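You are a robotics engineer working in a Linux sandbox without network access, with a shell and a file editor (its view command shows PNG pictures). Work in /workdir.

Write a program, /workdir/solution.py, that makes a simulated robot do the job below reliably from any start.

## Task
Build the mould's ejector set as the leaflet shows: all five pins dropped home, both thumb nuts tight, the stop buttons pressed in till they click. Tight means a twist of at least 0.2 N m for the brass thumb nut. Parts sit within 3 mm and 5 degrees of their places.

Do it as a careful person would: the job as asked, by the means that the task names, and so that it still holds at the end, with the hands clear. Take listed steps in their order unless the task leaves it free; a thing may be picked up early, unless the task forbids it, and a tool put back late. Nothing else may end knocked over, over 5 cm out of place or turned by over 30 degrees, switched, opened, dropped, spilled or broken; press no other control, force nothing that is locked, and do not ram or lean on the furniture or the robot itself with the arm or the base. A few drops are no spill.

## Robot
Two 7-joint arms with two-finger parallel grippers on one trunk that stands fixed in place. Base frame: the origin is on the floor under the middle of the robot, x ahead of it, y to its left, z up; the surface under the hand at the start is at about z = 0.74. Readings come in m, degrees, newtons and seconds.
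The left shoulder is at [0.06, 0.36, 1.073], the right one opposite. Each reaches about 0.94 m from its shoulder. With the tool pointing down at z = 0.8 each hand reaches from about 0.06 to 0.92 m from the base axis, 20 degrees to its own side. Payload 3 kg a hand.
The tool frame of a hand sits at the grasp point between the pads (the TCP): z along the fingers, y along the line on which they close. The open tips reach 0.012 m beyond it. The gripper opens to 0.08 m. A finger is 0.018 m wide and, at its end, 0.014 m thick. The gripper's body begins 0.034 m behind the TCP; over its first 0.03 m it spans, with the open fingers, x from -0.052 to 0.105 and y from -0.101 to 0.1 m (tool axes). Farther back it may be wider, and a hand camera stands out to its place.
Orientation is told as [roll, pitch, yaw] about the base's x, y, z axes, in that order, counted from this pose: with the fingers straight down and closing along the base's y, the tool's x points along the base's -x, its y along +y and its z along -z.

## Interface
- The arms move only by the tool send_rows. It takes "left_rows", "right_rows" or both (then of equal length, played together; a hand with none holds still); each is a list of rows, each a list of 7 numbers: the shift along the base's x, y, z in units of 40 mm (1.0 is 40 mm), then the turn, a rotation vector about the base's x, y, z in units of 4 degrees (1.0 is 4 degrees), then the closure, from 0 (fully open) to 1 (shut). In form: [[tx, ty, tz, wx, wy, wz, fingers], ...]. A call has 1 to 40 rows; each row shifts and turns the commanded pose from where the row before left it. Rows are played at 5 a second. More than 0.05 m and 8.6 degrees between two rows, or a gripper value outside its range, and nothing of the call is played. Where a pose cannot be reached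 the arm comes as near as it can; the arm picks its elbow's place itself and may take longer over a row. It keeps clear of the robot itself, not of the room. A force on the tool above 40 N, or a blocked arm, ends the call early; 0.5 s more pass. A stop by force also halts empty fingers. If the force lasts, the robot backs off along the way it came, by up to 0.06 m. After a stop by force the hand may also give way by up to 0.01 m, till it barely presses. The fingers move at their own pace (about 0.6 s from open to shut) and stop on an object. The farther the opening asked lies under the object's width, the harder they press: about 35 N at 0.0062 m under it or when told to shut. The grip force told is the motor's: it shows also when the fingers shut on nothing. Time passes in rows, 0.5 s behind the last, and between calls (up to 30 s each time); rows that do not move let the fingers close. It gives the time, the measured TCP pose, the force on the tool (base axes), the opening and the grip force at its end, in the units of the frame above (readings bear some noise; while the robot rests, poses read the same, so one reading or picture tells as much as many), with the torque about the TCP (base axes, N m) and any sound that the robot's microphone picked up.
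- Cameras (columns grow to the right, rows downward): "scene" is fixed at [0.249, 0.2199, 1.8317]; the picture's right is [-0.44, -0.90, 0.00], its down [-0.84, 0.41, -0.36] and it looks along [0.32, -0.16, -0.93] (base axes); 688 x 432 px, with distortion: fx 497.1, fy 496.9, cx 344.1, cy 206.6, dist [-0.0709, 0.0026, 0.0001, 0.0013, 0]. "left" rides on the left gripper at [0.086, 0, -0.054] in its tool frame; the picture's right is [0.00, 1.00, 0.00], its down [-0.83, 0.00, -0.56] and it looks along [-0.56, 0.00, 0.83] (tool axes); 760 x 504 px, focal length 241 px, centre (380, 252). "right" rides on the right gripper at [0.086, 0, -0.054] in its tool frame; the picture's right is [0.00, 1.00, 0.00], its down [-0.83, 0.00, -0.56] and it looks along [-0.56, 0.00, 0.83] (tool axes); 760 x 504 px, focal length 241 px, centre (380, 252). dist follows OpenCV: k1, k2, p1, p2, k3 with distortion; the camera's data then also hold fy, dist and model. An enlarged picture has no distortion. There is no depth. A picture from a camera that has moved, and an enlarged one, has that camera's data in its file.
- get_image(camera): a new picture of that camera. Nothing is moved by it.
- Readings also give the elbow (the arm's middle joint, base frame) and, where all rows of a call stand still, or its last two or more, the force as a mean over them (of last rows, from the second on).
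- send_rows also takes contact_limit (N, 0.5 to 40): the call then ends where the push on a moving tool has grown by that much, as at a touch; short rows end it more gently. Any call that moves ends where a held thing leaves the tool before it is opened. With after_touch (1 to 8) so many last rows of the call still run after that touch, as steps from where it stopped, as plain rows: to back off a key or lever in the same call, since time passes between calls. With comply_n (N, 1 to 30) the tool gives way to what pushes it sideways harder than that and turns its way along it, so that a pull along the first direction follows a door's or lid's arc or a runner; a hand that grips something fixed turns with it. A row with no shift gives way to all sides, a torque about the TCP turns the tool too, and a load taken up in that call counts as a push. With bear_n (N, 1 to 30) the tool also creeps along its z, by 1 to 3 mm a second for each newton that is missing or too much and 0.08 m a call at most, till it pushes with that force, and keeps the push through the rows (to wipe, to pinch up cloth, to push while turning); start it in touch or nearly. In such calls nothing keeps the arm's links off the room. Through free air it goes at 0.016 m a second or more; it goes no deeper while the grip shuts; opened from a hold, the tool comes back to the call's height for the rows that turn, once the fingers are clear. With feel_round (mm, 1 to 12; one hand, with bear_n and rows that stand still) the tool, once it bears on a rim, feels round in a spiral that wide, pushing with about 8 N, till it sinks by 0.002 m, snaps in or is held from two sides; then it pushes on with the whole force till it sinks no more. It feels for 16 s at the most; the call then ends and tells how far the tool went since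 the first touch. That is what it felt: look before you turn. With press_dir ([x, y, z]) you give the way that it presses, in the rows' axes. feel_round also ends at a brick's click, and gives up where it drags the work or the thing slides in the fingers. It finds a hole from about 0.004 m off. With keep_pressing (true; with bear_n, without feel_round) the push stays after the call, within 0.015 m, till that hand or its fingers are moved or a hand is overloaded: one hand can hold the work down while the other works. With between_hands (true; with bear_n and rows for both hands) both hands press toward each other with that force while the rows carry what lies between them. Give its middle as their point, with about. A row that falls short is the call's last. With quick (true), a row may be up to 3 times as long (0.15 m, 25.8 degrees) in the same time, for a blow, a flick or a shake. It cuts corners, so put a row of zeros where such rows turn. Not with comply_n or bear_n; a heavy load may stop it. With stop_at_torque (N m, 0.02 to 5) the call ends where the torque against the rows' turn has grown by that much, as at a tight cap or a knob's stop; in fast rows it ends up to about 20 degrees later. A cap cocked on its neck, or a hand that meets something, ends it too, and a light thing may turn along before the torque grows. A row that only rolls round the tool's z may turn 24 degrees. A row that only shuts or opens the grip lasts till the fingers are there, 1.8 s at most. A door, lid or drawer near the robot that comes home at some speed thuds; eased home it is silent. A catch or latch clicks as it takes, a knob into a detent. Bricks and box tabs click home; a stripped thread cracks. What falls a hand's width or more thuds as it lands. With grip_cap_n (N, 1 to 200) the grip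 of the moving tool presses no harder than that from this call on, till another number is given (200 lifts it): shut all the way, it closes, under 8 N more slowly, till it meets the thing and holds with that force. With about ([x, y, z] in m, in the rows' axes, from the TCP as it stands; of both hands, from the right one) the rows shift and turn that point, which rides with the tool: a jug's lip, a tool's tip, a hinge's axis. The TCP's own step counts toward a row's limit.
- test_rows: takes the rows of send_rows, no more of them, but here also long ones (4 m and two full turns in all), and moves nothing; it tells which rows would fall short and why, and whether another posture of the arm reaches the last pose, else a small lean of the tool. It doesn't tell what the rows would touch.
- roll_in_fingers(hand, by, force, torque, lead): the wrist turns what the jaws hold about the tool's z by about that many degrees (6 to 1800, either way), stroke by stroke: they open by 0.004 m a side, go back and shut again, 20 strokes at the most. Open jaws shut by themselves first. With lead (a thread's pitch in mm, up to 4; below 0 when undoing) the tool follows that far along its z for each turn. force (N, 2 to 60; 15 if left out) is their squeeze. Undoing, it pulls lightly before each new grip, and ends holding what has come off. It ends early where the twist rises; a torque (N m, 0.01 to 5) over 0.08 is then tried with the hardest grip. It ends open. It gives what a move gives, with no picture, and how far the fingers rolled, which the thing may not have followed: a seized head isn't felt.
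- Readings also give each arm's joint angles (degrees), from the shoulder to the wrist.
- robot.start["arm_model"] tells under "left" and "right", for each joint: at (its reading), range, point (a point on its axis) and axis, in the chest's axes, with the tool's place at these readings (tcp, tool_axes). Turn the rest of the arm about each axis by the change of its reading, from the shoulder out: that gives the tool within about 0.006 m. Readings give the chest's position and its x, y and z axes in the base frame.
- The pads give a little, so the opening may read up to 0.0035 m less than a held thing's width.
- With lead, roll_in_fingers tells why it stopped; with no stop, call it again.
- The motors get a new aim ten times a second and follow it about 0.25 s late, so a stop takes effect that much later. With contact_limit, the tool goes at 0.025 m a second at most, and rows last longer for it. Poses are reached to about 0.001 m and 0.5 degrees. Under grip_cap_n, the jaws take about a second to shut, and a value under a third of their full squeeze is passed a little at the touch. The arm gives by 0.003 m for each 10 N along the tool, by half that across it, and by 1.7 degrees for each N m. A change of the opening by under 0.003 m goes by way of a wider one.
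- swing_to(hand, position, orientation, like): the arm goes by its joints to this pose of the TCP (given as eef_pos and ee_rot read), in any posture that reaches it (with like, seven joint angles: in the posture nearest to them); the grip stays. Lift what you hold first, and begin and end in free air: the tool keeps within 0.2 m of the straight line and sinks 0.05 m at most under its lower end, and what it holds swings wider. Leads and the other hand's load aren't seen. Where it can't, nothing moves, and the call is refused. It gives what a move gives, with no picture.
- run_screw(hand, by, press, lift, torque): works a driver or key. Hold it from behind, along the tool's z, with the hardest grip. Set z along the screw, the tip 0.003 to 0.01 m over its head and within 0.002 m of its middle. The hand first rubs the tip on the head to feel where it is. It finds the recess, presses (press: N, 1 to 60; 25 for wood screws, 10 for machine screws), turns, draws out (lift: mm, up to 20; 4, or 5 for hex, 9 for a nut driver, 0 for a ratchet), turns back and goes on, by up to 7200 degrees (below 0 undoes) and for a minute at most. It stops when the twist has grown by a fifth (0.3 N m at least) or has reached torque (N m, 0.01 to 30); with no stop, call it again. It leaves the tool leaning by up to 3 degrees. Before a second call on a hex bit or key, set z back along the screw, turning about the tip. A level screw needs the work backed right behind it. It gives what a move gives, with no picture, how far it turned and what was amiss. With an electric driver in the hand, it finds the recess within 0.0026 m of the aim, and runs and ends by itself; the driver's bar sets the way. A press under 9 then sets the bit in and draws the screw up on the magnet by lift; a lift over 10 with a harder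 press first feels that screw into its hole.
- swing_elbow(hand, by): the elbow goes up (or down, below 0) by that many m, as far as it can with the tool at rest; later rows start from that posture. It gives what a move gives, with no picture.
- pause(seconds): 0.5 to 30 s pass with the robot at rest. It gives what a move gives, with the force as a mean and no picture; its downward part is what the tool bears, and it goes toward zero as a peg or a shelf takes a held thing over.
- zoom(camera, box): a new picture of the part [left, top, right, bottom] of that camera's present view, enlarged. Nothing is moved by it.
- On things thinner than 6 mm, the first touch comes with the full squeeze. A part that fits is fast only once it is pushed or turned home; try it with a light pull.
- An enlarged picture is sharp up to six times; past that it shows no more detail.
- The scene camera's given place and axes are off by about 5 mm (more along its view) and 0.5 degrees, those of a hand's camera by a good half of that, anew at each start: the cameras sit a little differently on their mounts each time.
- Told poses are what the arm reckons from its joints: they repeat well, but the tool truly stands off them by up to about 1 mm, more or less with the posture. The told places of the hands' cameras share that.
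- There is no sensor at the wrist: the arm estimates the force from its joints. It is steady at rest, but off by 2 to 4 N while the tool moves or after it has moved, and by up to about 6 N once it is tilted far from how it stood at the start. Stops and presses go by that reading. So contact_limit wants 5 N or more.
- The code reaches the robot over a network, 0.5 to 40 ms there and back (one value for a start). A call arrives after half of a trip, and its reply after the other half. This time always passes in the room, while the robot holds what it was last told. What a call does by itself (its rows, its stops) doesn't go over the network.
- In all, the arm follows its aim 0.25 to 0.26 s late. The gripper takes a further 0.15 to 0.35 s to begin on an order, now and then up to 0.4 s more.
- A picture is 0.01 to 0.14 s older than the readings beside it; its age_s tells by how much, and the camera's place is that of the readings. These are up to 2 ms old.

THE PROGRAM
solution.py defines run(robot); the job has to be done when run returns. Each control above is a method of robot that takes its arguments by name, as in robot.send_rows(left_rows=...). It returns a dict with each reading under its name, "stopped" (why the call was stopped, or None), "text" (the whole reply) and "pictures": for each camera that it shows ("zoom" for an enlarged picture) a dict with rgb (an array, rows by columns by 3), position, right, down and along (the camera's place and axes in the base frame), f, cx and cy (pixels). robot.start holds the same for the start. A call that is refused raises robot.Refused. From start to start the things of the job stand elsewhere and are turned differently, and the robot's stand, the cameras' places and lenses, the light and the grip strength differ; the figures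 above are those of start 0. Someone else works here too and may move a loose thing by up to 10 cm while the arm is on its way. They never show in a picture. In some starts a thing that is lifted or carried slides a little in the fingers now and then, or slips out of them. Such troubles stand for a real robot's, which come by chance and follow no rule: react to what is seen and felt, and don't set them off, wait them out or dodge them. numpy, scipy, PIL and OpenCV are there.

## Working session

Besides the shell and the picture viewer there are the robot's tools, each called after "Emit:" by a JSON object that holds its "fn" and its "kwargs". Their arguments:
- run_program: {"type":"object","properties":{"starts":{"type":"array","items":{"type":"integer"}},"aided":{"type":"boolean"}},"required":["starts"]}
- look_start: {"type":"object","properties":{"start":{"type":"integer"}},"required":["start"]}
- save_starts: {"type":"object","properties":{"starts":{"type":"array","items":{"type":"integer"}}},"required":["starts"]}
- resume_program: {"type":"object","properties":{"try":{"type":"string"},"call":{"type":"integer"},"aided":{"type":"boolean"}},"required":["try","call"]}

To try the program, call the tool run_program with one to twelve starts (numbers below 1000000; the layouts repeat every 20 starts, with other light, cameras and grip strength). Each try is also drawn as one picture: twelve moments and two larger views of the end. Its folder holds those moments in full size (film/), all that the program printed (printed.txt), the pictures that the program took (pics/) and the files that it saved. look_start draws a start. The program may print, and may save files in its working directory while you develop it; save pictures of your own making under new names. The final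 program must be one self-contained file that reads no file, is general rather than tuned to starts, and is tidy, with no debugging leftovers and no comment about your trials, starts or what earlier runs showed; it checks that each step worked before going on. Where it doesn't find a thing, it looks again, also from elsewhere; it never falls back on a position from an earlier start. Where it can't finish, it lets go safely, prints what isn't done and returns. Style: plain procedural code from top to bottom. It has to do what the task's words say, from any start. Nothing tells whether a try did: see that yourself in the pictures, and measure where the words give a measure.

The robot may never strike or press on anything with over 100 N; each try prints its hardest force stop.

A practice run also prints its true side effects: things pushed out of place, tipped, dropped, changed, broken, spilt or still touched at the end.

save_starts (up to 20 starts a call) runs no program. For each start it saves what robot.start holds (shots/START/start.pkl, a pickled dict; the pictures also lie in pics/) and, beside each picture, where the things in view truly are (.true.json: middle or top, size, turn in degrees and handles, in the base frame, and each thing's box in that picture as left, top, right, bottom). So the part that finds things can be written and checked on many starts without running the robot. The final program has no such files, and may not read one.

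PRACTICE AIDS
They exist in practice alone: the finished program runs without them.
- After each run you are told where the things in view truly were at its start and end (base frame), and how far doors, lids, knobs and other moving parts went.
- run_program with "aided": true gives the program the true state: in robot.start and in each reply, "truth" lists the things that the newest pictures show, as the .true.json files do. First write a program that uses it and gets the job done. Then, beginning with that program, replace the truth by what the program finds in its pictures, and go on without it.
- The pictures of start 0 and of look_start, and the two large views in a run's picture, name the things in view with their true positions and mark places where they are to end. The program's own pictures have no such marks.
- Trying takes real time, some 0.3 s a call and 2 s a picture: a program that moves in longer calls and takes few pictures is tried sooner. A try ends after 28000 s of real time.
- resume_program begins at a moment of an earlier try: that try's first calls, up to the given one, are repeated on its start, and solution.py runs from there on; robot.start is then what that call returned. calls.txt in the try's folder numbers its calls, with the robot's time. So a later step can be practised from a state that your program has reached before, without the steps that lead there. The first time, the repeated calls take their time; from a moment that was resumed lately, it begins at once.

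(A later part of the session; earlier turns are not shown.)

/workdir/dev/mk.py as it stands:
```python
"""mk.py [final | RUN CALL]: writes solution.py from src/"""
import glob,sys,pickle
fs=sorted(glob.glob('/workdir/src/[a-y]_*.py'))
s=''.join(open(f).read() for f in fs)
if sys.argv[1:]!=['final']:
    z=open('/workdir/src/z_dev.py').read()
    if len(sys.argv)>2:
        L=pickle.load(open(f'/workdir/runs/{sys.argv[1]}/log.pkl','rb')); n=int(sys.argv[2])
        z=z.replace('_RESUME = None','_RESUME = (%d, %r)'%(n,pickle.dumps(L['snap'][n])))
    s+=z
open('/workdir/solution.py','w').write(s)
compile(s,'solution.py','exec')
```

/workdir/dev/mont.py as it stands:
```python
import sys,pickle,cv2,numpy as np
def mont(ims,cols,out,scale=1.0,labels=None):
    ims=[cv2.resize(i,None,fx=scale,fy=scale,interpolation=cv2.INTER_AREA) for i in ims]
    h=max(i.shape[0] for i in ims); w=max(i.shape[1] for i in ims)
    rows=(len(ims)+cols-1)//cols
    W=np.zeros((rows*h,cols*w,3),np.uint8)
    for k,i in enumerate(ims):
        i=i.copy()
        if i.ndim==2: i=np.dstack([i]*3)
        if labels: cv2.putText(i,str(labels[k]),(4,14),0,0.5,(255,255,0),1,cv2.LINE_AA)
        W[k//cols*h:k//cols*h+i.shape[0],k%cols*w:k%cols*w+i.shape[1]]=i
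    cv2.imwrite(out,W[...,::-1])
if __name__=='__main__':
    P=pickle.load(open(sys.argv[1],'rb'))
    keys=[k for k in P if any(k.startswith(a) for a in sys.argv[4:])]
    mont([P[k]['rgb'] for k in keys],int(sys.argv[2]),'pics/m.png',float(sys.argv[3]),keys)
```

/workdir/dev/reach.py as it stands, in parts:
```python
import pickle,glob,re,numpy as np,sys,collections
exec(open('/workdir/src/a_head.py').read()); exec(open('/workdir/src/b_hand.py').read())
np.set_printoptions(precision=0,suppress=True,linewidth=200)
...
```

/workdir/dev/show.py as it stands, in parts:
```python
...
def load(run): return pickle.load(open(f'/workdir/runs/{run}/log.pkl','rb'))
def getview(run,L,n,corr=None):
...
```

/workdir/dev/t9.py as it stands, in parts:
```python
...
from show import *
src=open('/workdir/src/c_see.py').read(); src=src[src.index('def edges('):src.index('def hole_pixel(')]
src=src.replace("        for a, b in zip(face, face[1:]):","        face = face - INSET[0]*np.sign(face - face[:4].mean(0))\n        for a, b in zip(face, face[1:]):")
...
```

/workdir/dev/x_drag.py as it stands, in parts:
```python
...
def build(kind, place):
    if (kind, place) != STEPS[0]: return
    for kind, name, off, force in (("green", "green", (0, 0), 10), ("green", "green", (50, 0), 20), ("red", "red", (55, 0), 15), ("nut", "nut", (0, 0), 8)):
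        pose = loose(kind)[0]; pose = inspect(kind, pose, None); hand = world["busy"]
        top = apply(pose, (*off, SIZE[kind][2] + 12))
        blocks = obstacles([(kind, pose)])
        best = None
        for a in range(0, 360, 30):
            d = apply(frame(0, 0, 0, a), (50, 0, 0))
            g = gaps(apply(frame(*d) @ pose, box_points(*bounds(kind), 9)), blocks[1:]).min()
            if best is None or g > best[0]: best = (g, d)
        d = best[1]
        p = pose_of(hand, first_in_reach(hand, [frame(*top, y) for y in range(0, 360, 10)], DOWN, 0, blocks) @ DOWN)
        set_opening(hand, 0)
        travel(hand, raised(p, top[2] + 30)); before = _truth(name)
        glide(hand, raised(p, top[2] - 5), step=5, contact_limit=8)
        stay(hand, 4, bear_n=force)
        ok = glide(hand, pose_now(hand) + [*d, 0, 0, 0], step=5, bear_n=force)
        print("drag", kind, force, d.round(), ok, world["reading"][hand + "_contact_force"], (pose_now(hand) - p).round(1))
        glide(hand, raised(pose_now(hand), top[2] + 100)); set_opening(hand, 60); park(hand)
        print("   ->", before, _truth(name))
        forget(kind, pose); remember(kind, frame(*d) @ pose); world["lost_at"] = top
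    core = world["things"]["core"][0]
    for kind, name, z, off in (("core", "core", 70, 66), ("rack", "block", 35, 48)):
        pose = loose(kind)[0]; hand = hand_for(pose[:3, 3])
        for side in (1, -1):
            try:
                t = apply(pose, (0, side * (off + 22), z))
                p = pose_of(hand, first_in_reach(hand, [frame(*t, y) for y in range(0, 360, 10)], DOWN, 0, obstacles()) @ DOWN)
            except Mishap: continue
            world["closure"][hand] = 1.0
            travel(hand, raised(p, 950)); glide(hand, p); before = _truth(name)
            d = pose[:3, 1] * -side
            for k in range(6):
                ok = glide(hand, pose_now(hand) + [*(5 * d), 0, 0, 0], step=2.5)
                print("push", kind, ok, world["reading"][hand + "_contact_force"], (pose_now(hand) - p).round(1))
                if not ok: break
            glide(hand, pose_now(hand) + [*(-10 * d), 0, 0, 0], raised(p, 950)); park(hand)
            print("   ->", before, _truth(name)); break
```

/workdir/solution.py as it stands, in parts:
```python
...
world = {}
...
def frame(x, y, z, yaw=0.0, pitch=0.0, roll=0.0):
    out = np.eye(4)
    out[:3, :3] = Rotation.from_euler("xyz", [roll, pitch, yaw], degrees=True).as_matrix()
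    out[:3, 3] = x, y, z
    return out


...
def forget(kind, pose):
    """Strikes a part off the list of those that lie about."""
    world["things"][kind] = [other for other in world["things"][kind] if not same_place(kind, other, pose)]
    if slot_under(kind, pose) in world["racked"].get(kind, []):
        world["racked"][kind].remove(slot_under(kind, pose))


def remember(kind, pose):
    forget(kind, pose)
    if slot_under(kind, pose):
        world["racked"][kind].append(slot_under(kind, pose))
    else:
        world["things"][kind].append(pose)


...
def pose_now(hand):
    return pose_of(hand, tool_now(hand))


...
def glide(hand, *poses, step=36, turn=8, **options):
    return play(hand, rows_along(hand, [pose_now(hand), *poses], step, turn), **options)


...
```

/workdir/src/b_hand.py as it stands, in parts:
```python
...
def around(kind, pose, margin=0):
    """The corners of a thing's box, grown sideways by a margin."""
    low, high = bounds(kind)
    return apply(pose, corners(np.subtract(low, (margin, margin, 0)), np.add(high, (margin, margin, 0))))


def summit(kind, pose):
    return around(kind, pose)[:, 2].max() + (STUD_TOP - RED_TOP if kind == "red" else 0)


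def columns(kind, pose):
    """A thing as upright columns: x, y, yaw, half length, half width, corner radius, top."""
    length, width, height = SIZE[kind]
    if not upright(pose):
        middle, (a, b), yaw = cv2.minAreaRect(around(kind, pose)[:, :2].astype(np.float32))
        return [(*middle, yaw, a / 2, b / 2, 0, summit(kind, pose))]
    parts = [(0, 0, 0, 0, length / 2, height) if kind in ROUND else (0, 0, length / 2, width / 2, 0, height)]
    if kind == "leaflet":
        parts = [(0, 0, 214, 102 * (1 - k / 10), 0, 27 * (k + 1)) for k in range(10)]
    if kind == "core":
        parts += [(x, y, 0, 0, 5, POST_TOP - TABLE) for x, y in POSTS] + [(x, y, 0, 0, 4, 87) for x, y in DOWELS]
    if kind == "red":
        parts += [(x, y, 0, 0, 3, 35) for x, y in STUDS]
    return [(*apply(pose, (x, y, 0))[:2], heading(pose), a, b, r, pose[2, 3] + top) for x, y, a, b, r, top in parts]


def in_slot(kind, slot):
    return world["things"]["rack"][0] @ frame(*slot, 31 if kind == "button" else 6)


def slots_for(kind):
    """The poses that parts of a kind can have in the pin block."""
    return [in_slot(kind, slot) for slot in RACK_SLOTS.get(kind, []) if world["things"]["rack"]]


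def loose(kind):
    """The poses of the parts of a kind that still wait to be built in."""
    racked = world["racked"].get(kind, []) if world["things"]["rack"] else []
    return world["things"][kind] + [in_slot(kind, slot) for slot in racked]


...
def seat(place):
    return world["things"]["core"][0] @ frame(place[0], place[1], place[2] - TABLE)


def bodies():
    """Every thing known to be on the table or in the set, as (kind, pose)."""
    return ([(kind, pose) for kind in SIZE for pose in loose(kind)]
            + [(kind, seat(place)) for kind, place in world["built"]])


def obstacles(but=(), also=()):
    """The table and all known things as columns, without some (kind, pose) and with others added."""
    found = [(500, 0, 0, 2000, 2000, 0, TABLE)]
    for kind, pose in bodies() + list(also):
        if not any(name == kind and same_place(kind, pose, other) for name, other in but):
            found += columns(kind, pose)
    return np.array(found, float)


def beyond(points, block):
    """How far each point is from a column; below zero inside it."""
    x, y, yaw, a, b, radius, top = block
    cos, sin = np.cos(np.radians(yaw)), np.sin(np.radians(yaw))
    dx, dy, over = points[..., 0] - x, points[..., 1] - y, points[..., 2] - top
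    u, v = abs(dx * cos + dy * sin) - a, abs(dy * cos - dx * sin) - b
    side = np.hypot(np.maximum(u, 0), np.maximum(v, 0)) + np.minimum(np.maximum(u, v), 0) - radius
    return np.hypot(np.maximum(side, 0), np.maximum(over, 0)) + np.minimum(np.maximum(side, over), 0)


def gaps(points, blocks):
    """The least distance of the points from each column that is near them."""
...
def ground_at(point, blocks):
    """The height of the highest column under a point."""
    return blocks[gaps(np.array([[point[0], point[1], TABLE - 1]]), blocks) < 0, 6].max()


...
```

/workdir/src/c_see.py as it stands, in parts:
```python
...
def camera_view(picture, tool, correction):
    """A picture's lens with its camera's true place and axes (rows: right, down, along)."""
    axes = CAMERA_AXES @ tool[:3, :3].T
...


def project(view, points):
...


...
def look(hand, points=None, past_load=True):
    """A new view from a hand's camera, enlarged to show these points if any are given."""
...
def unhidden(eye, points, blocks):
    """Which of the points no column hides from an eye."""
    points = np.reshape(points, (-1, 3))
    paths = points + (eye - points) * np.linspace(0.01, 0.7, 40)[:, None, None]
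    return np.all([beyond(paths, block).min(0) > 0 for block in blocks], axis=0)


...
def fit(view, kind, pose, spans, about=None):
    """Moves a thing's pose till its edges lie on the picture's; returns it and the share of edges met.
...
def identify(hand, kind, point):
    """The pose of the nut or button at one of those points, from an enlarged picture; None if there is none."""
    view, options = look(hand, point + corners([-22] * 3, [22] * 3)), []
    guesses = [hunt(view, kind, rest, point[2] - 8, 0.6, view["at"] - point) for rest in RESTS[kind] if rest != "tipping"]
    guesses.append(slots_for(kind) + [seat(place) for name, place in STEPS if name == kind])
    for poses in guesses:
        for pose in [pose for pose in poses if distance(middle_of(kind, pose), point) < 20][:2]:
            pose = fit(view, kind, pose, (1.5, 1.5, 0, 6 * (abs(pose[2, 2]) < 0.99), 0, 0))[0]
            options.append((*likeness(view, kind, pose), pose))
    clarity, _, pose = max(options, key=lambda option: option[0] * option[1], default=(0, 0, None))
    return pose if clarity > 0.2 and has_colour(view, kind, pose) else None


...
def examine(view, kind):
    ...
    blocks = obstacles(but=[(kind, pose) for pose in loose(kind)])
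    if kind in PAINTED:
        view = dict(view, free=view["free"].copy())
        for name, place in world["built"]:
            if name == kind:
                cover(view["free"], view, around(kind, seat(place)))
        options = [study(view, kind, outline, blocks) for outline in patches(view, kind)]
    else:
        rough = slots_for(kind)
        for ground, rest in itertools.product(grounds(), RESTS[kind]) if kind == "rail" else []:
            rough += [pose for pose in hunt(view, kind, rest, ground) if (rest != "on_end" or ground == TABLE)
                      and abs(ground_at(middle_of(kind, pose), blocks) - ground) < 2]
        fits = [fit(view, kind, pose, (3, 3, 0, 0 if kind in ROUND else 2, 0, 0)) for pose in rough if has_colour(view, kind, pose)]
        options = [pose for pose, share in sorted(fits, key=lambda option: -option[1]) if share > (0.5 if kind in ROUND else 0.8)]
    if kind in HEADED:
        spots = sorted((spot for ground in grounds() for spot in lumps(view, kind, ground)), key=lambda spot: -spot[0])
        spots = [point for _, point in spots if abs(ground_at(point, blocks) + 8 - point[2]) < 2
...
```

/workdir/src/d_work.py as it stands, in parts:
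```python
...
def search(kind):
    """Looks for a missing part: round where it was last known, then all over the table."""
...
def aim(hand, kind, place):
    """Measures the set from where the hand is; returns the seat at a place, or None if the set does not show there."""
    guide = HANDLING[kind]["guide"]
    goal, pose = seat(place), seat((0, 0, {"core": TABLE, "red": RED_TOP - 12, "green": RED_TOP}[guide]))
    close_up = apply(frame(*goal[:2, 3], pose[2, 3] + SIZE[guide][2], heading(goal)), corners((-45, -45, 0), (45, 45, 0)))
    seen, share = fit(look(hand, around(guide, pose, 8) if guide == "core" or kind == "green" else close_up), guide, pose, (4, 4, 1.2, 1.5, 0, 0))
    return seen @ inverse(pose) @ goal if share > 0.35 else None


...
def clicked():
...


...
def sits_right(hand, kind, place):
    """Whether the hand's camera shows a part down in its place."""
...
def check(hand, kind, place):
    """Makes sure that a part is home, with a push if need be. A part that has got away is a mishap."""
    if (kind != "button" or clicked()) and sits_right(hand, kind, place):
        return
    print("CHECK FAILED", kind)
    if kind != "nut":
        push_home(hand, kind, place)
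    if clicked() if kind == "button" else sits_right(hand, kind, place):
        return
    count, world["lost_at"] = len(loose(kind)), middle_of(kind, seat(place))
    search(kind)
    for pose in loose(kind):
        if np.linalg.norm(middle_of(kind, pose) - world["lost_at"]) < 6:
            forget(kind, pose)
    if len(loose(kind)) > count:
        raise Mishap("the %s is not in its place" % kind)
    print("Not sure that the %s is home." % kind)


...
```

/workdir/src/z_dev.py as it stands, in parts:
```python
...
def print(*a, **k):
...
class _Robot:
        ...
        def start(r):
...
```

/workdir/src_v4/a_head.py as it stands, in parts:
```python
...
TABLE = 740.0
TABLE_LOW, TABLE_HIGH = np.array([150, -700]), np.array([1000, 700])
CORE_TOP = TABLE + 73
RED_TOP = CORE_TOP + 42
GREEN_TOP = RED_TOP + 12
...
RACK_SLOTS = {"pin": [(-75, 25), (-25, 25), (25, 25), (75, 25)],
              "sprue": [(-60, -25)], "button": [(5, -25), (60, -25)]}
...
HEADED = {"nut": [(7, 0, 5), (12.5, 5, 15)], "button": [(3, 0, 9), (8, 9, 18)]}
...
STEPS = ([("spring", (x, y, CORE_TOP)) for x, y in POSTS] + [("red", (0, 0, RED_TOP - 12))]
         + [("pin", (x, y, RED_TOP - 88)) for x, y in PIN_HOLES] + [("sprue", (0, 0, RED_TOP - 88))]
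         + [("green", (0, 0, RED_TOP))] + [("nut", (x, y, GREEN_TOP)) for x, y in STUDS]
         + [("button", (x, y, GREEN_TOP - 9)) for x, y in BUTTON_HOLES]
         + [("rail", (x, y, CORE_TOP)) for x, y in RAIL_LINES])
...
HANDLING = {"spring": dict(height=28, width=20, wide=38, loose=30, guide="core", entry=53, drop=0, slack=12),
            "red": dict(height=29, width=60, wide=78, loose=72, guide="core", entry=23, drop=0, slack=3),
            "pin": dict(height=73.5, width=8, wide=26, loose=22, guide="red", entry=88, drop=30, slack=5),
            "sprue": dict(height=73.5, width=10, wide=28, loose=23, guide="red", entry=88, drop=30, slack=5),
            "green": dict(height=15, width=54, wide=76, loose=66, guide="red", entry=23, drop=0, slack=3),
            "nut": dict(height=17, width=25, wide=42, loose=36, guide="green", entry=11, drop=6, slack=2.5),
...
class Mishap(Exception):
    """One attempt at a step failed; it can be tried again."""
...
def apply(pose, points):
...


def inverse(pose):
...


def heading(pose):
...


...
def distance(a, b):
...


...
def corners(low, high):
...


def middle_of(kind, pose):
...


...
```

```bash
cd /workdir; python3 - <<'EOF'
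import pickle
for r in ('036_start0','036_start28'):
    L=pickle.load(open(f'runs/{r}/log.pkl','rb'))
    for e in L['log']:
        if e[0]=='call' and 35<=e[1]<=39 and e[2]=='send_rows':
            print(e[1],e[3],[l for l in e[4]['text'].split('\n') if not l.startswith(('right','chest','left_j','left_el','left_g','left_w'))])
EOF
```

```text
36 {'contact_limit': 8} ['clock: 65.2', 'left_eef_pos: [0.6832, 0.3876, 0.7643]', 'left_ee_rot: [0.2, 0.0, 0.2]', 'left_contact_force: [-0.4, -1.1, 4.6]', 'left_ft_torque: [-0.08, -0.13, -0.18]', "left joints allow a turn about the tool's z of: [240.0, -150.0]", "stopped in row 8 (left hand): the force on the tool changed by as much as was asked; the commanded pose now lies on the row's line, as far along as the tool got"]
37 {'bear_n': 10} ['clock: 66.5', 'left_eef_pos: [0.6833, 0.3875, 0.7642]', 'left_ee_rot: [0.1, 0.0, 0.1]', 'left_contact_force: [-2.8, -1.1, 10.4]', 'left_mean force: [-2.68, -0.92, 9.61]', 'left_ft_torque: [-0.02, 0.17, 0.05]', "left joints allow a turn about the tool's z of: [240.0, -150.0]"]
38 {'bear_n': 10} ['clock: 67.9', 'left_eef_pos: [0.6982, 0.3875, 0.7645]', 'left_ee_rot: [0.1, 0.0, 0.1]', 'left_contact_force: [-1.7, 0.0, 2.9]', 'left_ft_torque: [0.02, -0.01, -0.17]', "left joints allow a turn about the tool's z of: [240.0, -150.0]", 'stops so far: 1, the hardest at 40 N', 'stopped in row 5 (left hand): the force on the tool passed its limit at 40 N (the readings are from after the stop); the commanded pose is now the measured one']
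39 {} ['clock: 69.2', 'left_eef_pos: [0.6984, 0.387, 0.8644]', 'left_ee_rot: [0.1, 0.0, 0.1]', 'left_contact_force: [1.0, -1.1, 0.4]', 'left_ft_torque: [0.07, 0.1, -0.03]', "left joints allow a turn about the tool's z of: [240.0, -150.0]", 'stops so far: 1, the hardest at 40 N']
36 {'contact_limit': 8} ['clock: 66.6', 'left_eef_pos: [0.4896, 0.3573, 0.7643]', 'left_ee_rot: [-0.1, -0.3, 49.9]', 'left_contact_force: [-1.2, 0.4, 1.4]', 'left_ft_torque: [0.11, -0.25, 0.07]', "left joints allow a turn about the tool's z of: [310.0, -120.0]", "stopped in row 9 (left hand): the force on the tool changed by as much as was asked; the commanded pose now lies on the row's line, as far along as the tool got"]
37 {'bear_n': 10} ['clock: 67.9', 'left_eef_pos: [0.4896, 0.3573, 0.7643]', 'left_ee_rot: [-0.1, -0.2, 49.9]', 'left_contact_force: [-3.6, 0.5, 9.2]', 'left_mean force: [-3.44, 0.43, 8.87]', 'left_ft_torque: [-0.02, -0.17, 0.01]', "left joints allow a turn about the tool's z of: [310.0, -120.0]"]
38 {'bear_n': 10} ['clock: 69.7', 'left_eef_pos: [0.4732, 0.3675, 0.7644]', 'left_ee_rot: [-0.2, -0.2, 49.8]', 'left_contact_force: [0.2, -0.8, 1.7]', 'left_ft_torque: [0.21, -0.22, 0.03]', "left joints allow a turn about the tool's z of: [310.0, -120.0]", 'stops so far: 1, the hardest at 40 N', 'stopped in row 7 (left hand): the force on the tool passed its limit at 40 N (the readings are from after the stop); the commanded pose is now the measured one']
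39 {} ['clock: 71.2', 'left_eef_pos: [0.4721, 0.3677, 0.8638]', 'left_ee_rot: [-0.2, -0.2, 49.9]', 'left_contact_force: [0.1, 0.8, -0.1]', 'left_ft_torque: [0.05, -0.23, -0.07]', "left joints allow a turn about the tool's z of: [250.0, -70.0]", 'stops so far: 1, the hardest at 40 N']
```

```bash
cd /workdir; python3 - <<'EOF'
s=open('dev/x_drag.py').read()
s=s.replace('''(("green", "green", (0, 0), 10), ("green", "green", (50, 0), 20), ("red", "red", (55, 0), 15), ("nut", "nut", (0, 0), 8))''','''(("green", "green", (0, 0), 6), ("red", "red", (55, 0), 10), ("nut", "nut", (0, 0), 5))''')
s=s.replace('''        ok = glide(hand, pose_now(hand) + [*d, 0, 0, 0], step=5, bear_n=force)
        print("drag", kind, force, d.round(), ok, world["reading"][hand + "_contact_force"], (pose_now(hand) - p).round(1))
''','''        for k in range(5):
            ok = glide(hand, pose_now(hand) + [*(d / 8), 0, 0, 0], step=1.5, bear_n=force)
            print("drag", kind, force, d.round(), ok, world["reading"][hand + "_contact_force"], (pose_now(hand) - p).round(1)[:3])
            if not ok: break
''')
s=s.replace('''        forget(kind, pose); remember(kind, frame(*d) @ pose); world["lost_at"] = top
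''','')
s=s.replace('''(("core", "core", 70, 66), ("rack", "block", 35, 48))''','''(("core", "core", 70, 66), ("rack", "block", 35, 48), ("green", "green", 16, 50))''')
s=s.replace('for k in range(6):','for k in range(7):')
open('dev/x_drag.py','w').write(s)
EOF
python3 dev/mk.py; cat dev/x_drag.py >> solution.py
```

```text
(no output)
```

Emit:
{"fn": "run_program", "kwargs": {"starts": [9], "aided": true}}

```text
start 9: the program ran to its end; ended at 187 s after 122 calls; force stops 3, the hardest at 40 N; side effects: none; picture: runs/037_start9/film.png
truly, at the start (base frame, m): mould core plate middle [0.299, -0.041, 0.803], turned -95.0 degrees; ejector pin middle [0.563, -0.198, 0.79], turned -101.0 degrees; ejector pin middle [0.554, -0.247, 0.79], turned -101.0 degrees; ejector pin middle [0.544, -0.296, 0.79], turned -101.0 degrees; ejector pin middle [0.534, -0.345, 0.79], turned -101.0 degrees; bronze sprue pin middle [0.512, -0.203, 0.79], turned -101.0 degrees; die spring middle [0.547, -0.445, 0.755], turned -134.0 degrees; spacer rail middle [0.531, 0.338, 0.771], turned 51.0 degrees; die spring middle [0.458, -0.055, 0.755], turned 125.0 degrees; spacer rail middle [0.491, 0.503, 0.771], turned 167.0 degrees; red retainer plate middle [0.488, 0.156, 0.757], turned -140.0 degrees; green back plate middle [0.337, 0.272, 0.746], turned 73.0 degrees; brass thumb nut middle [0.544, 0.025, 0.747], turned 4.0 degrees; black stop button middle [0.499, -0.267, 0.78], turned -101.0 degrees; brass thumb nut middle [0.385, -0.211, 0.747], turned 15.0 degrees; black stop button middle [0.488, -0.321, 0.78], turned -101.0 degrees
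truly, at the end (base frame, m): mould core plate middle [0.283, -0.041, 0.803], turned -91.0 degrees; ejector pin middle [0.542, -0.194, 0.79], turned -101.0 degrees; ejector pin middle [0.532, -0.243, 0.79], turned -101.0 degrees; ejector pin middle [0.523, -0.292, 0.79], turned -100.0 degrees; ejector pin middle [0.515, -0.342, 0.79], turned -100.0 degrees; bronze sprue pin middle [0.49, -0.199, 0.79], turned -101.0 degrees; die spring middle [0.547, -0.445, 0.755], turned -134.0 degrees; spacer rail middle [0.531, 0.338, 0.771], turned 51.0 degrees; die spring middle [0.458, -0.055, 0.755], turned 125.0 degrees; spacer rail middle [0.491, 0.503, 0.771], turned 167.0 degrees; red retainer plate middle [0.501, 0.132, 0.757], turned -143.0 degrees; green back plate middle [0.336, 0.277, 0.746], turned 74.0 degrees; brass thumb nut middle [0.518, 0.01, 0.747], turned 4.0 degrees; black stop button middle [0.479, -0.263, 0.78], turned -100.0 degrees; brass thumb nut middle [0.385, -0.211, 0.747], turned 15.0 degrees; black stop button middle [0.469, -0.317, 0.78], turned -100.0 degrees
] [ 12.6 -20.1   0.1]
#56 drag red 10 [ 25. -43.   0.] True [-2.8, 3.5, 10.9] [ 15.4 -25.5   0.1]
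#60    -> [(array([488., 156., 757.]), -140.0, 0)] [(array([501., 132., 757.]), -143.0, 0)]
#69 drag nut 5 [-43. -25.   0.] True [3.6, 1.0, 4.7] [-3.6 -3.2  0.1]
#70 drag nut 5 [-43. -25.   0.] True [3.1, 0.4, 3.5] [-9.3 -6.5  0.3]
#71 drag nut 5 [-43. -25.   0.] True [1.8, 1.3, 6.8] [-15.1  -9.3   0.3]
#72 drag nut 5 [-43. -25.   0.] True [3.2, 0.8, 4.2] [-20.  -12.2   0.5]
#73 drag nut 5 [-43. -25.   0.] True [2.7, 0.7, 4.8] [-25.9 -15.3   0.3]
#77    -> [(array([544.,  25., 747.]), 4.0, 0), (array([ 385., -211.,  747.]), 15.0, 0)] [(array([518.,  10., 747.]), 4.0, 0), (array([ 385., -211.,  747.]), 15.0, 0)]
#82 push core True [0.5, 0.9, -1.4] [-5.2  0.3  0.9  0.4  0.2 -0.2]
#83 push core True [0.5, 0.1, -2.0] [-10.4   0.3   0.7   0.3   0.2  -0.2]
#84 push core True [10.5, -4.0, -4.3] [-12.1   0.5   0.7   0.3   0.   -0.3]
#85 push core True [14.6, -2.2, -4.4] [-14.6   2.3   0.9   0.3  -0.2  -0.3]
#86 push core True [13.7, 3.6, -3.9] [-20.5   4.2   1.1   0.3  -0.1  -0.3]
#87 push core True [18.8, 1.7, -2.5] [-23.3   3.9   1.3   0.3  -0.3  -0.2]
#88 push core True [19.6, 3.4, -3.1] [-28.3   5.    1.2   0.3  -0.3  -0.2]
#91    -> [(array([299., -41., 803.]), -95.0, 0)] [(array([283., -41., 803.]), -91.0, 0)]
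#97 push rack True [1.1, 0.3, -1.5] [-4.7  0.6  0.2  0.   0.  -0.2]
#98 push rack True [1.5, 0.9, 0.2] [-10.1   1.6  -0.2   0.    0.   -0.2]
#99 push rack True [4.7, 2.0, 0.0] [-13.7   2.2   0.2  -0.   -0.1  -0.1]
#100 push rack True [5.0, -0.8, 1.4] [-19.4   3.4   0.4   0.   -0.1  -0.1]
#101 push rack True [4.5, 0.0, -0.1] [-24.3   4.5   0.8   0.    0.   -0.1]
#102 push rack True [4.3, 0.3, 0.3] [-28.8   5.1   0.7   0.    0.   -0.1]
#103 push rack True [3.3, 1.7, 1.0] [-34.6   6.4   0.2   0.    0.   -0.1]
#106    -> [] []
#112 push green True [0.5, -0.5, -0.9] [-4.5  1.7  0.5 -0.1 -0.1 -0.1]
#113 push green True [0.1, -0.5, -0.8] [-9.1  2.9  0.7 -0.1 -0.1 -0.1]
#114 push green True [0.4, -0.6, -0.1] [-14.    4.6   0.6  -0.1  -0.1  -0.1]
#115 push green True [0.6, -0.2, -0.2] [-19.    6.1   0.6  -0.1  -0.1  -0.1]
#116 push green True [0.7, -0.6, -1.1] [-24.4   7.1   0.7  -0.1  -0.1  -0.1]
#117 push green True [1.1, -0.3, -1.1] [-28.6   8.7   0.8  -0.1  -0.1  -0.1]
#118 push green True [1.2, -0.7, -0.4] [-33.6  10.8   0.7  -0.1  -0.1  -0.1]
#121    -> [(array([341., 275., 746.]), 73.0, 0)] [(array([336., 277., 746.]), 74.0, 0)]
#122 calls 122 cpu 8 built 0
```

```bash
cd /workdir; grep -E "drag|stopped in.*limit at|->" runs/037_start9/detail.txt | cut -c1-170 | head -20; python3 - <<'EOF'
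import cv2,glob
fs=sorted(glob.glob('/workdir/runs/037_start9/film/*'))
print(len(fs),fs[-3:])
EOF
```

```text
      #36 send_rows stops so far: 1, the hardest at 40 N | stopped in row 9 (left hand): the force on the tool passed its limit at 40 N (the readings are from after the s
drag green 6 [25. 43.  0.] True [-2.3, -2.3, 6.6] [2.2 5.1 0.4]
      #39 send_rows stops so far: 2, the hardest at 40 N | stopped in row 6 (left hand): the force on the tool passed its limit at 40 N (the readings are from after the s
drag green 6 [25. 43.  0.] False [0.7, -0.5, -0.2] [4.1 9.3 0.3]
   -> [(array([337., 272., 746.]), 73.0, 0)] [(array([341., 275., 746.]), 73.0, 0)]
      #50 send_rows stops so far: 3, the hardest at 40 N | stopped in row 9 (left hand): the force on the tool passed its limit at 40 N (the readings are from after the s
drag red 10 [ 25. -43.   0.] True [-1.5, 4.0, 9.5] [ 3.8 -4.4  0.1]
drag red 10 [ 25. -43.   0.] True [-1.3, 3.6, 10.4] [ 6.9 -9.4  0. ]
drag red 10 [ 25. -43.   0.] True [-1.8, 4.0, 10.0] [  9.9 -14.4   0.3]
drag red 10 [ 25. -43.   0.] True [-1.7, 4.7, 10.6] [ 12.6 -20.1   0.1]
drag red 10 [ 25. -43.   0.] True [-2.8, 3.5, 10.9] [ 15.4 -25.5   0.1]
   -> [(array([488., 156., 757.]), -140.0, 0)] [(array([501., 132., 757.]), -143.0, 0)]
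drag nut 5 [-43. -25.   0.] True [3.6, 1.0, 4.7] [-3.6 -3.2  0.1]
drag nut 5 [-43. -25.   0.] True [3.1, 0.4, 3.5] [-9.3 -6.5  0.3]
drag nut 5 [-43. -25.   0.] True [1.8, 1.3, 6.8] [-15.1  -9.3   0.3]
drag nut 5 [-43. -25.   0.] True [3.2, 0.8, 4.2] [-20.  -12.2   0.5]
drag nut 5 [-43. -25.   0.] True [2.7, 0.7, 4.8] [-25.9 -15.3   0.3]
   -> [(array([544.,  25., 747.]), 4.0, 0), (array([ 385., -211.,  747.]), 15.0, 0)] [(array([518.,  10., 747.]), 4.0, 0), (array([ 385., -211.,  747.]), 15.0, 0)]
   -> [(array([299., -41., 803.]), -95.0, 0)] [(array([283., -41., 803.]), -91.0, 0)]
   -> [] []
12 ['/workdir/runs/037_start9/film/09_154s.png', '/workdir/runs/037_start9/film/10_172s.png', '/workdir/runs/037_start9/film/11_187s.png']
```

View /workdir/runs/035_start3/film.png

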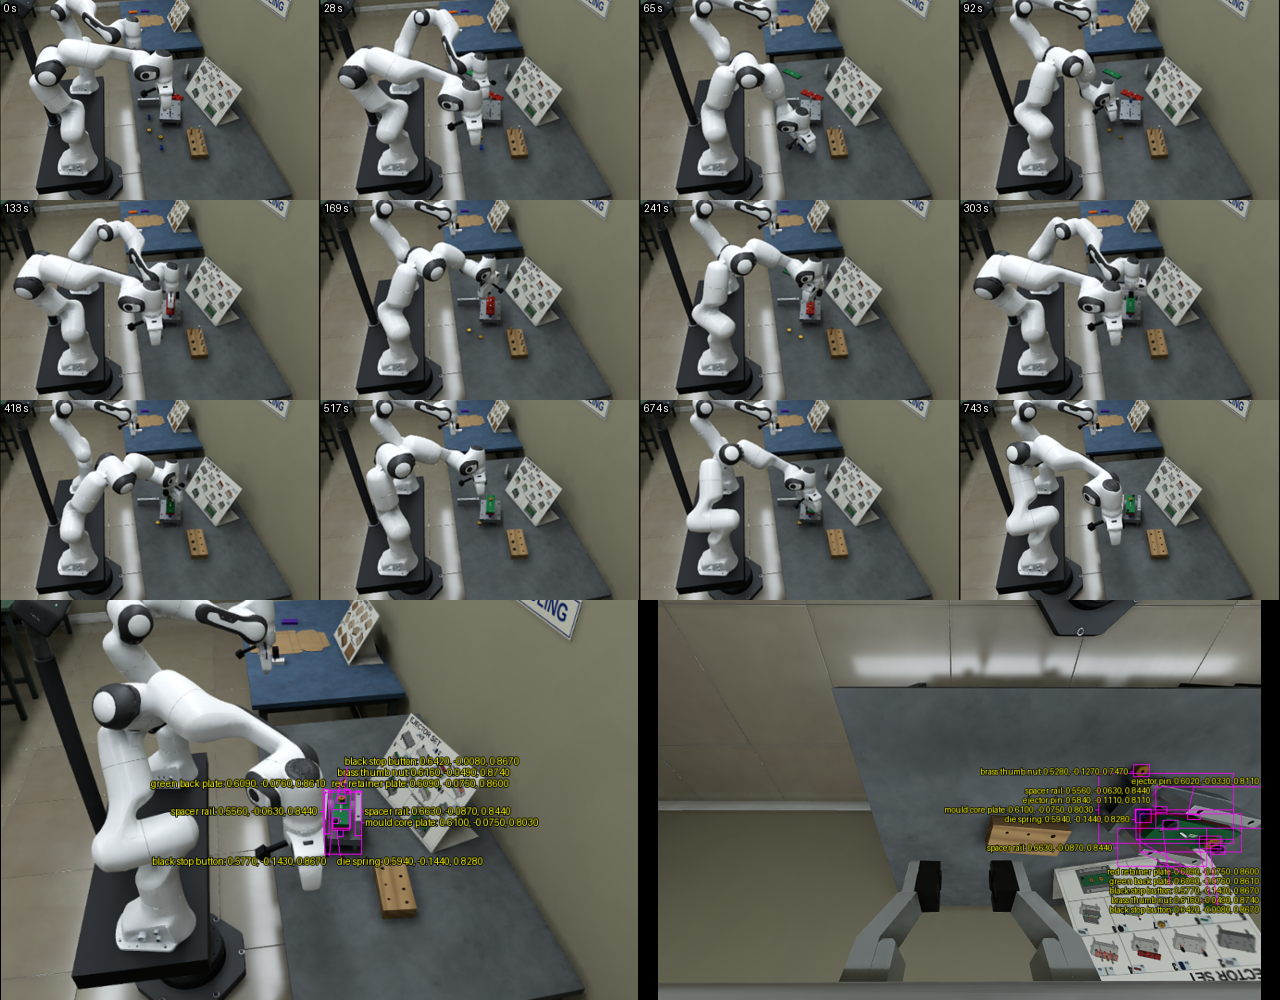

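```bash
cd /workdir; cat > dev/t33.py <<'EOF'
from show import *
ims=[]
for run in ('035_start0','035_start3','035_start7','035_start9'):
    L=load(run); core=L['snap'][min(L['snap'])]['things']['core'][0]; start(type('R',(),{'start':None})); 
    vs=[e for e in L['log'] if e[0]=='view']; opts=[]
    for e in vs:
        v=camera_view(e[3],e[4],e[6]); c=apply(core,(0,0,30)); q=project(v,c); eye=apply(inverse(core),v['at'])
        if 100<q[0]<660 and 80<q[1]<330 and (c-v['at'])@v['axes'][2]>0: opts.append((np.degrees(np.arctan2(eye[2],np.hypot(*eye[:2]))),e[1],abs(eye[0])>abs(eye[1])))
    for side in (0,1):
        o=sorted(x for x in opts if x[2]==side)
        if not o: continue
        n=o[0][1]; v=getview(run,L,n); im=(255*(np.clip(v['rgb'],0,255)/255)**0.6).astype(np.uint8)
        for p in project(v,apply(core,corners((-95,-66,0),(95,66,53)))): cv2.circle(im,tuple(p.astype(int)),1,(255,0,0),-1)
        q=project(v,apply(core,(0,0,30))); r=int(135*v['f']/((apply(core,(0,0,30))-v['at'])@v['axes'][2]))
        ims.append(cv2.resize(cv2.getRectSubPix(im,(2*r,int(1.5*r)),(float(q[0]),float(q[1]))),(400,300),interpolation=cv2.INTER_CUBIC))
mont(ims,4,'/workdir/pics/m.png',1.0,['']*len(ims))
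EOF
cd dev; python3 t33.py
```

```text
(no output)
```

View /workdir/pics/m.png

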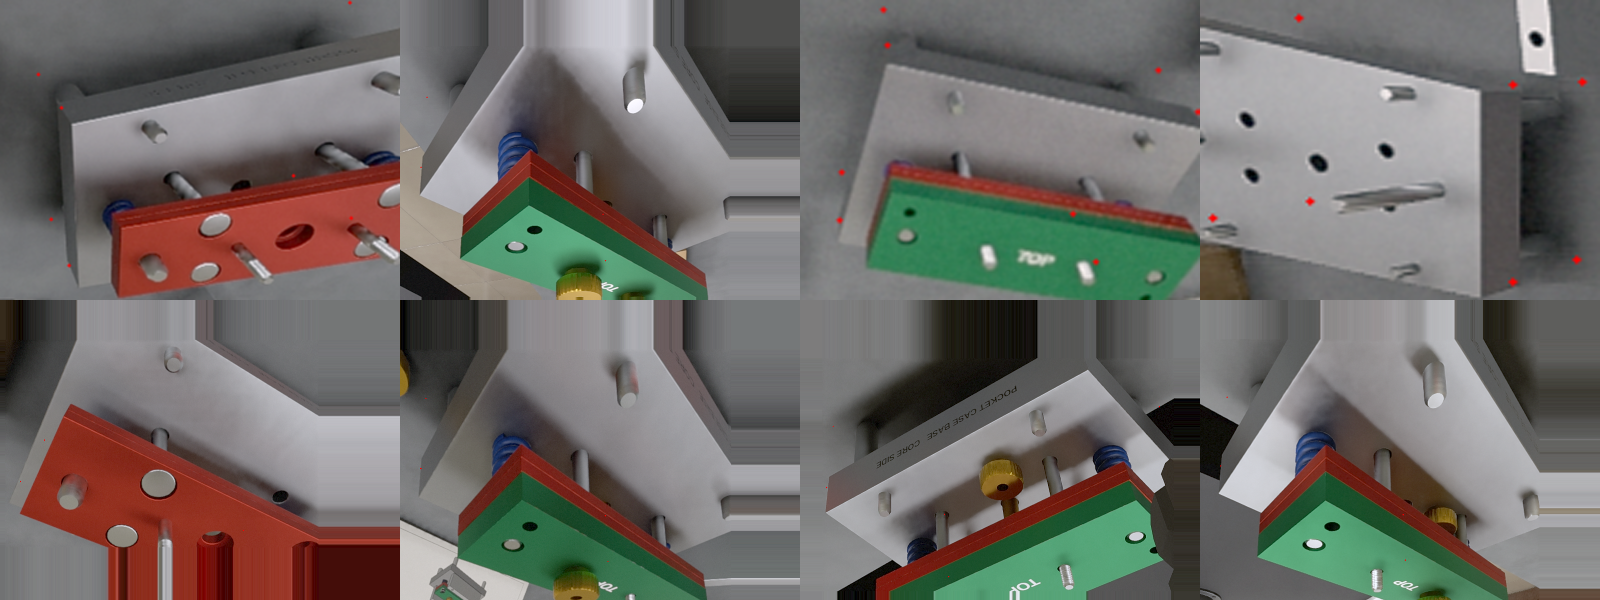

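```bash
cd /workdir; python3 dev/show.py 035_start1 2 1.0 577 579 2>&1 | tail -2; sed -n 12,40p dev/show.py
```

```text
    f=fs[len(fs)-len(order)+order.index(n)]
    pic=dict(pic,rgb=cv2.imread(f)[...,::-1].copy())
    world.setdefault('correction',{})[hand]=c if corr is None else corr; world.setdefault('balance',{})[hand]=bal
    world.setdefault('things',{k:[] for k in SIZE}); world.setdefault('built',[]); world.setdefault('racked',{})
    return develop(hand,pic,tool,op)
def draw(im,v,kind,pose,col,r=1):
    P,_=edges(kind,pose,v['at'])
    for q in project(v,apply(pose,P)): cv2.circle(im,(int((q[0]-.5)*8),int((q[1]-.5)*8)),int(8*r),col,-1,cv2.LINE_AA,3)
if __name__=='__main__':
    run=sys.argv[1]; L=load(run); ims=[]; ns=list(map(int,sys.argv[4:]))
    for n in ns:
        v=getview(run,L,n); im=v['raw']['rgb'].copy()
        for e in L['log']:
            if e[0]=='fit' and e[1]==n:
                draw(im,v,e[2],e[3],(255,255,0)); draw(im,v,e[2],e[7],(0,255,255),1.5)
        ims.append(im)
    mont(ims,int(sys.argv[2]),'/workdir/pics/m.png',float(sys.argv[3]),ns)
```

View /workdir/pics/m.png

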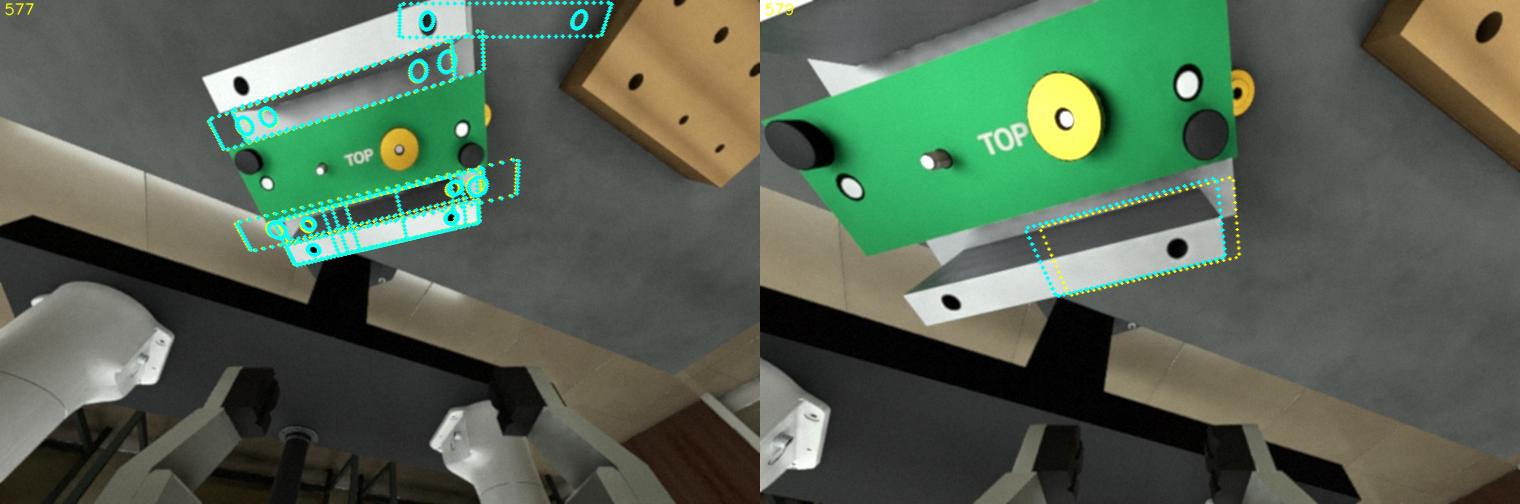

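```bash
cd /workdir; python3 - <<'EOF'
def sub(f, a, b, n=1):
    s = open(f).read(); assert s.count(a) == n, (f, a, s.count(a)); open(f, 'w').write(s.replace(a, b))
A, B, C, D = 'src/a_head.py', 'src/b_hand.py', 'src/c_see.py', 'src/d_work.py'
# --- overhang for the eye
sub(A, 'CORE_TOP = TABLE + 73\n', 'CORE_UNDERSIDE = TABLE + 53\nCORE_TOP = TABLE + 73\n')
sub(B, '''    """A thing as upright columns: x, y, yaw, half length, half width, corner radius, top."""
''', '''    """A thing as upright columns: x, y, yaw, half length, half width, corner radius, top, underside.

    The hand treats a column as reaching down to the table; the cameras can see in under it.
    """
''')
sub(B, 'return [(*middle, yaw, a / 2, b / 2, 0, summit(kind, pose))]', 'return [(*middle, yaw, a / 2, b / 2, 0, summit(kind, pose), 0)]')
sub(B, '''    return [(*apply(pose, (x, y, 0))[:2], heading(pose), a, b, r, pose[2, 3] + top) for x, y, a, b, r, top in parts]
''', '''    under = CORE_UNDERSIDE if kind == "core" else pose[2, 3] * (pose[2, 3] > CORE_UNDERSIDE) and CORE_UNDERSIDE
    return [(*apply(pose, (x, y, 0))[:2], heading(pose), a, b, r, pose[2, 3] + top, under) for x, y, a, b, r, top in parts]
''')
sub(B, '''    under = CORE_UNDERSIDE if kind == "core" else pose[2, 3] * (pose[2, 3] > CORE_UNDERSIDE) and CORE_UNDERSIDE
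''', '''    under = CORE_UNDERSIDE if kind == "core" or pose[2, 3] > CORE_UNDERSIDE else 0
''')
sub(B, 'found = [(500, 0, 0, 2000, 2000, 0, TABLE)]', 'found = [(500, 0, 0, 2000, 2000, 0, TABLE, 0)]')
sub(B, 'x, y, yaw, a, b, radius, top = block', 'x, y, yaw, a, b, radius, top, _ = block')
sub(B, '''    """The height of the highest column under a point."""
    return blocks[gaps(np.array([[point[0], point[1], TABLE - 1]]), blocks) < 0, 6].max()
''', '''    """The height of the highest column under or round a point."""
    return blocks[(gaps(np.array([[point[0], point[1], TABLE - 1]]), blocks) < 0) & (blocks[:, 7] < point[2]), 6].max()
''')
sub(C, 'return np.all([beyond(paths, block).min(0) > 0 for block in blocks], axis=0)', 'return np.all([(beyond(paths, block) > 0) | (paths[..., 2] < block[7]) for block in blocks], axis=(0, 1))')
# --- homes
sub(B, '''def slots_for(kind):
    """The poses that parts of a kind can have in the pin block."""
    return [in_slot(kind, slot) for slot in RACK_SLOTS.get(kind, []) if world["things"]["rack"]]


''', '')
sub(B, '''def bodies():
''', '''def homes(kind):
    """The poses in which a small part may sit in the pin block or on the set, a loose nut on the start of its thread."""
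    slots = [in_slot(kind, slot) for slot in RACK_SLOTS.get(kind, []) if world["things"]["rack"]]
    return slots + [frame(0, 0, HANDLING[kind]["drop"] * (step not in world["built"])) @ seat(step[1])
                    for step in STEPS if step[0] == kind and kind in HEADED]


def bodies():
''')
sub(C, '''    guesses.append(slots_for(kind) + [seat(place) for name, place in STEPS if name == kind])
    for poses in guesses:
''', '''    for poses in guesses + [homes(kind)]:
''')
sub(C, 'rough = slots_for(kind)', 'rough = homes(kind)')
# --- the set's pose is kept up to date
sub(D, '''    seen, share = fit(look(hand, around(guide, pose, 8) if guide == "core" or kind == "green" else close_up), guide, pose, (4, 4, 1.2, 1.5, 0, 0))
    return seen @ inverse(pose) @ goal if share > 0.35 else None
''', '''    view = look(hand, around(guide, pose, 8) if guide == "core" or kind == "green" else close_up)
    seen, share = fit(view, guide, pose, (4, 4, 1.2, 1.5, 0, 0))
    if share <= 0.35:
        return None
    found = seen @ inverse(pose) @ goal
    if distance(found[:, 3], goal[:, 3]) > 1.5:
        world["things"]["core"] = [frame(*seen[:2, 3], TABLE, heading(seen))]
    return found
''')
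sub(D, '''    count, world["lost_at"] = len(loose(kind)), middle_of(kind, seat(place))
    search(kind)
    for pose in loose(kind):
        if np.linalg.norm(middle_of(kind, pose) - world["lost_at"]) < 6:
            forget(kind, pose)
    if len(loose(kind)) > count:
        raise Mishap("the %s is not in its place" % kind)
''', '''    count, world["lost_at"] = len(loose(kind)), middle_of(kind, seat(place))
    search(kind)
    if len(loose(kind)) > count:
        world["built"].remove((kind, place))
        raise Mishap("the %s is not in its place" % kind)
''')
sub(D, '''    if clicked() if kind == "button" else sits_right(hand, kind, place):
        return
''', '''    if clicked() if kind == "button" else sits_right(hand, kind, place):
        return
''')
EOF
grep -n "def check" -A 22 src/d_work.py
```

```text
537:def check(hand, kind, place):
538-    """Makes sure that a part is home, with a push if need be. A part that has got away is a mishap."""
539-    if (kind != "button" or clicked()) and sits_right(hand, kind, place):
540-        return
541-    print("CHECK FAILED", kind)
542-    if kind != "nut":
543-        push_home(hand, kind, place)
544-    if clicked() if kind == "button" else sits_right(hand, kind, place):
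545-        return
546-    count, world["lost_at"] = len(loose(kind)), middle_of(kind, seat(place))
547-    search(kind)
548-    if len(loose(kind)) > count:
549-        world["built"].remove((kind, place))
550-        raise Mishap("the %s is not in its place" % kind)
551-    print("Not sure that the %s is home." % kind)
552-
553-
554-# ---------------------------------------------------------------- the job
555-
556-def build(kind, place):
557-    """One step of the leaflet, tried again after each mishap."""
558-    for _ in range(12):
559-        try:
```

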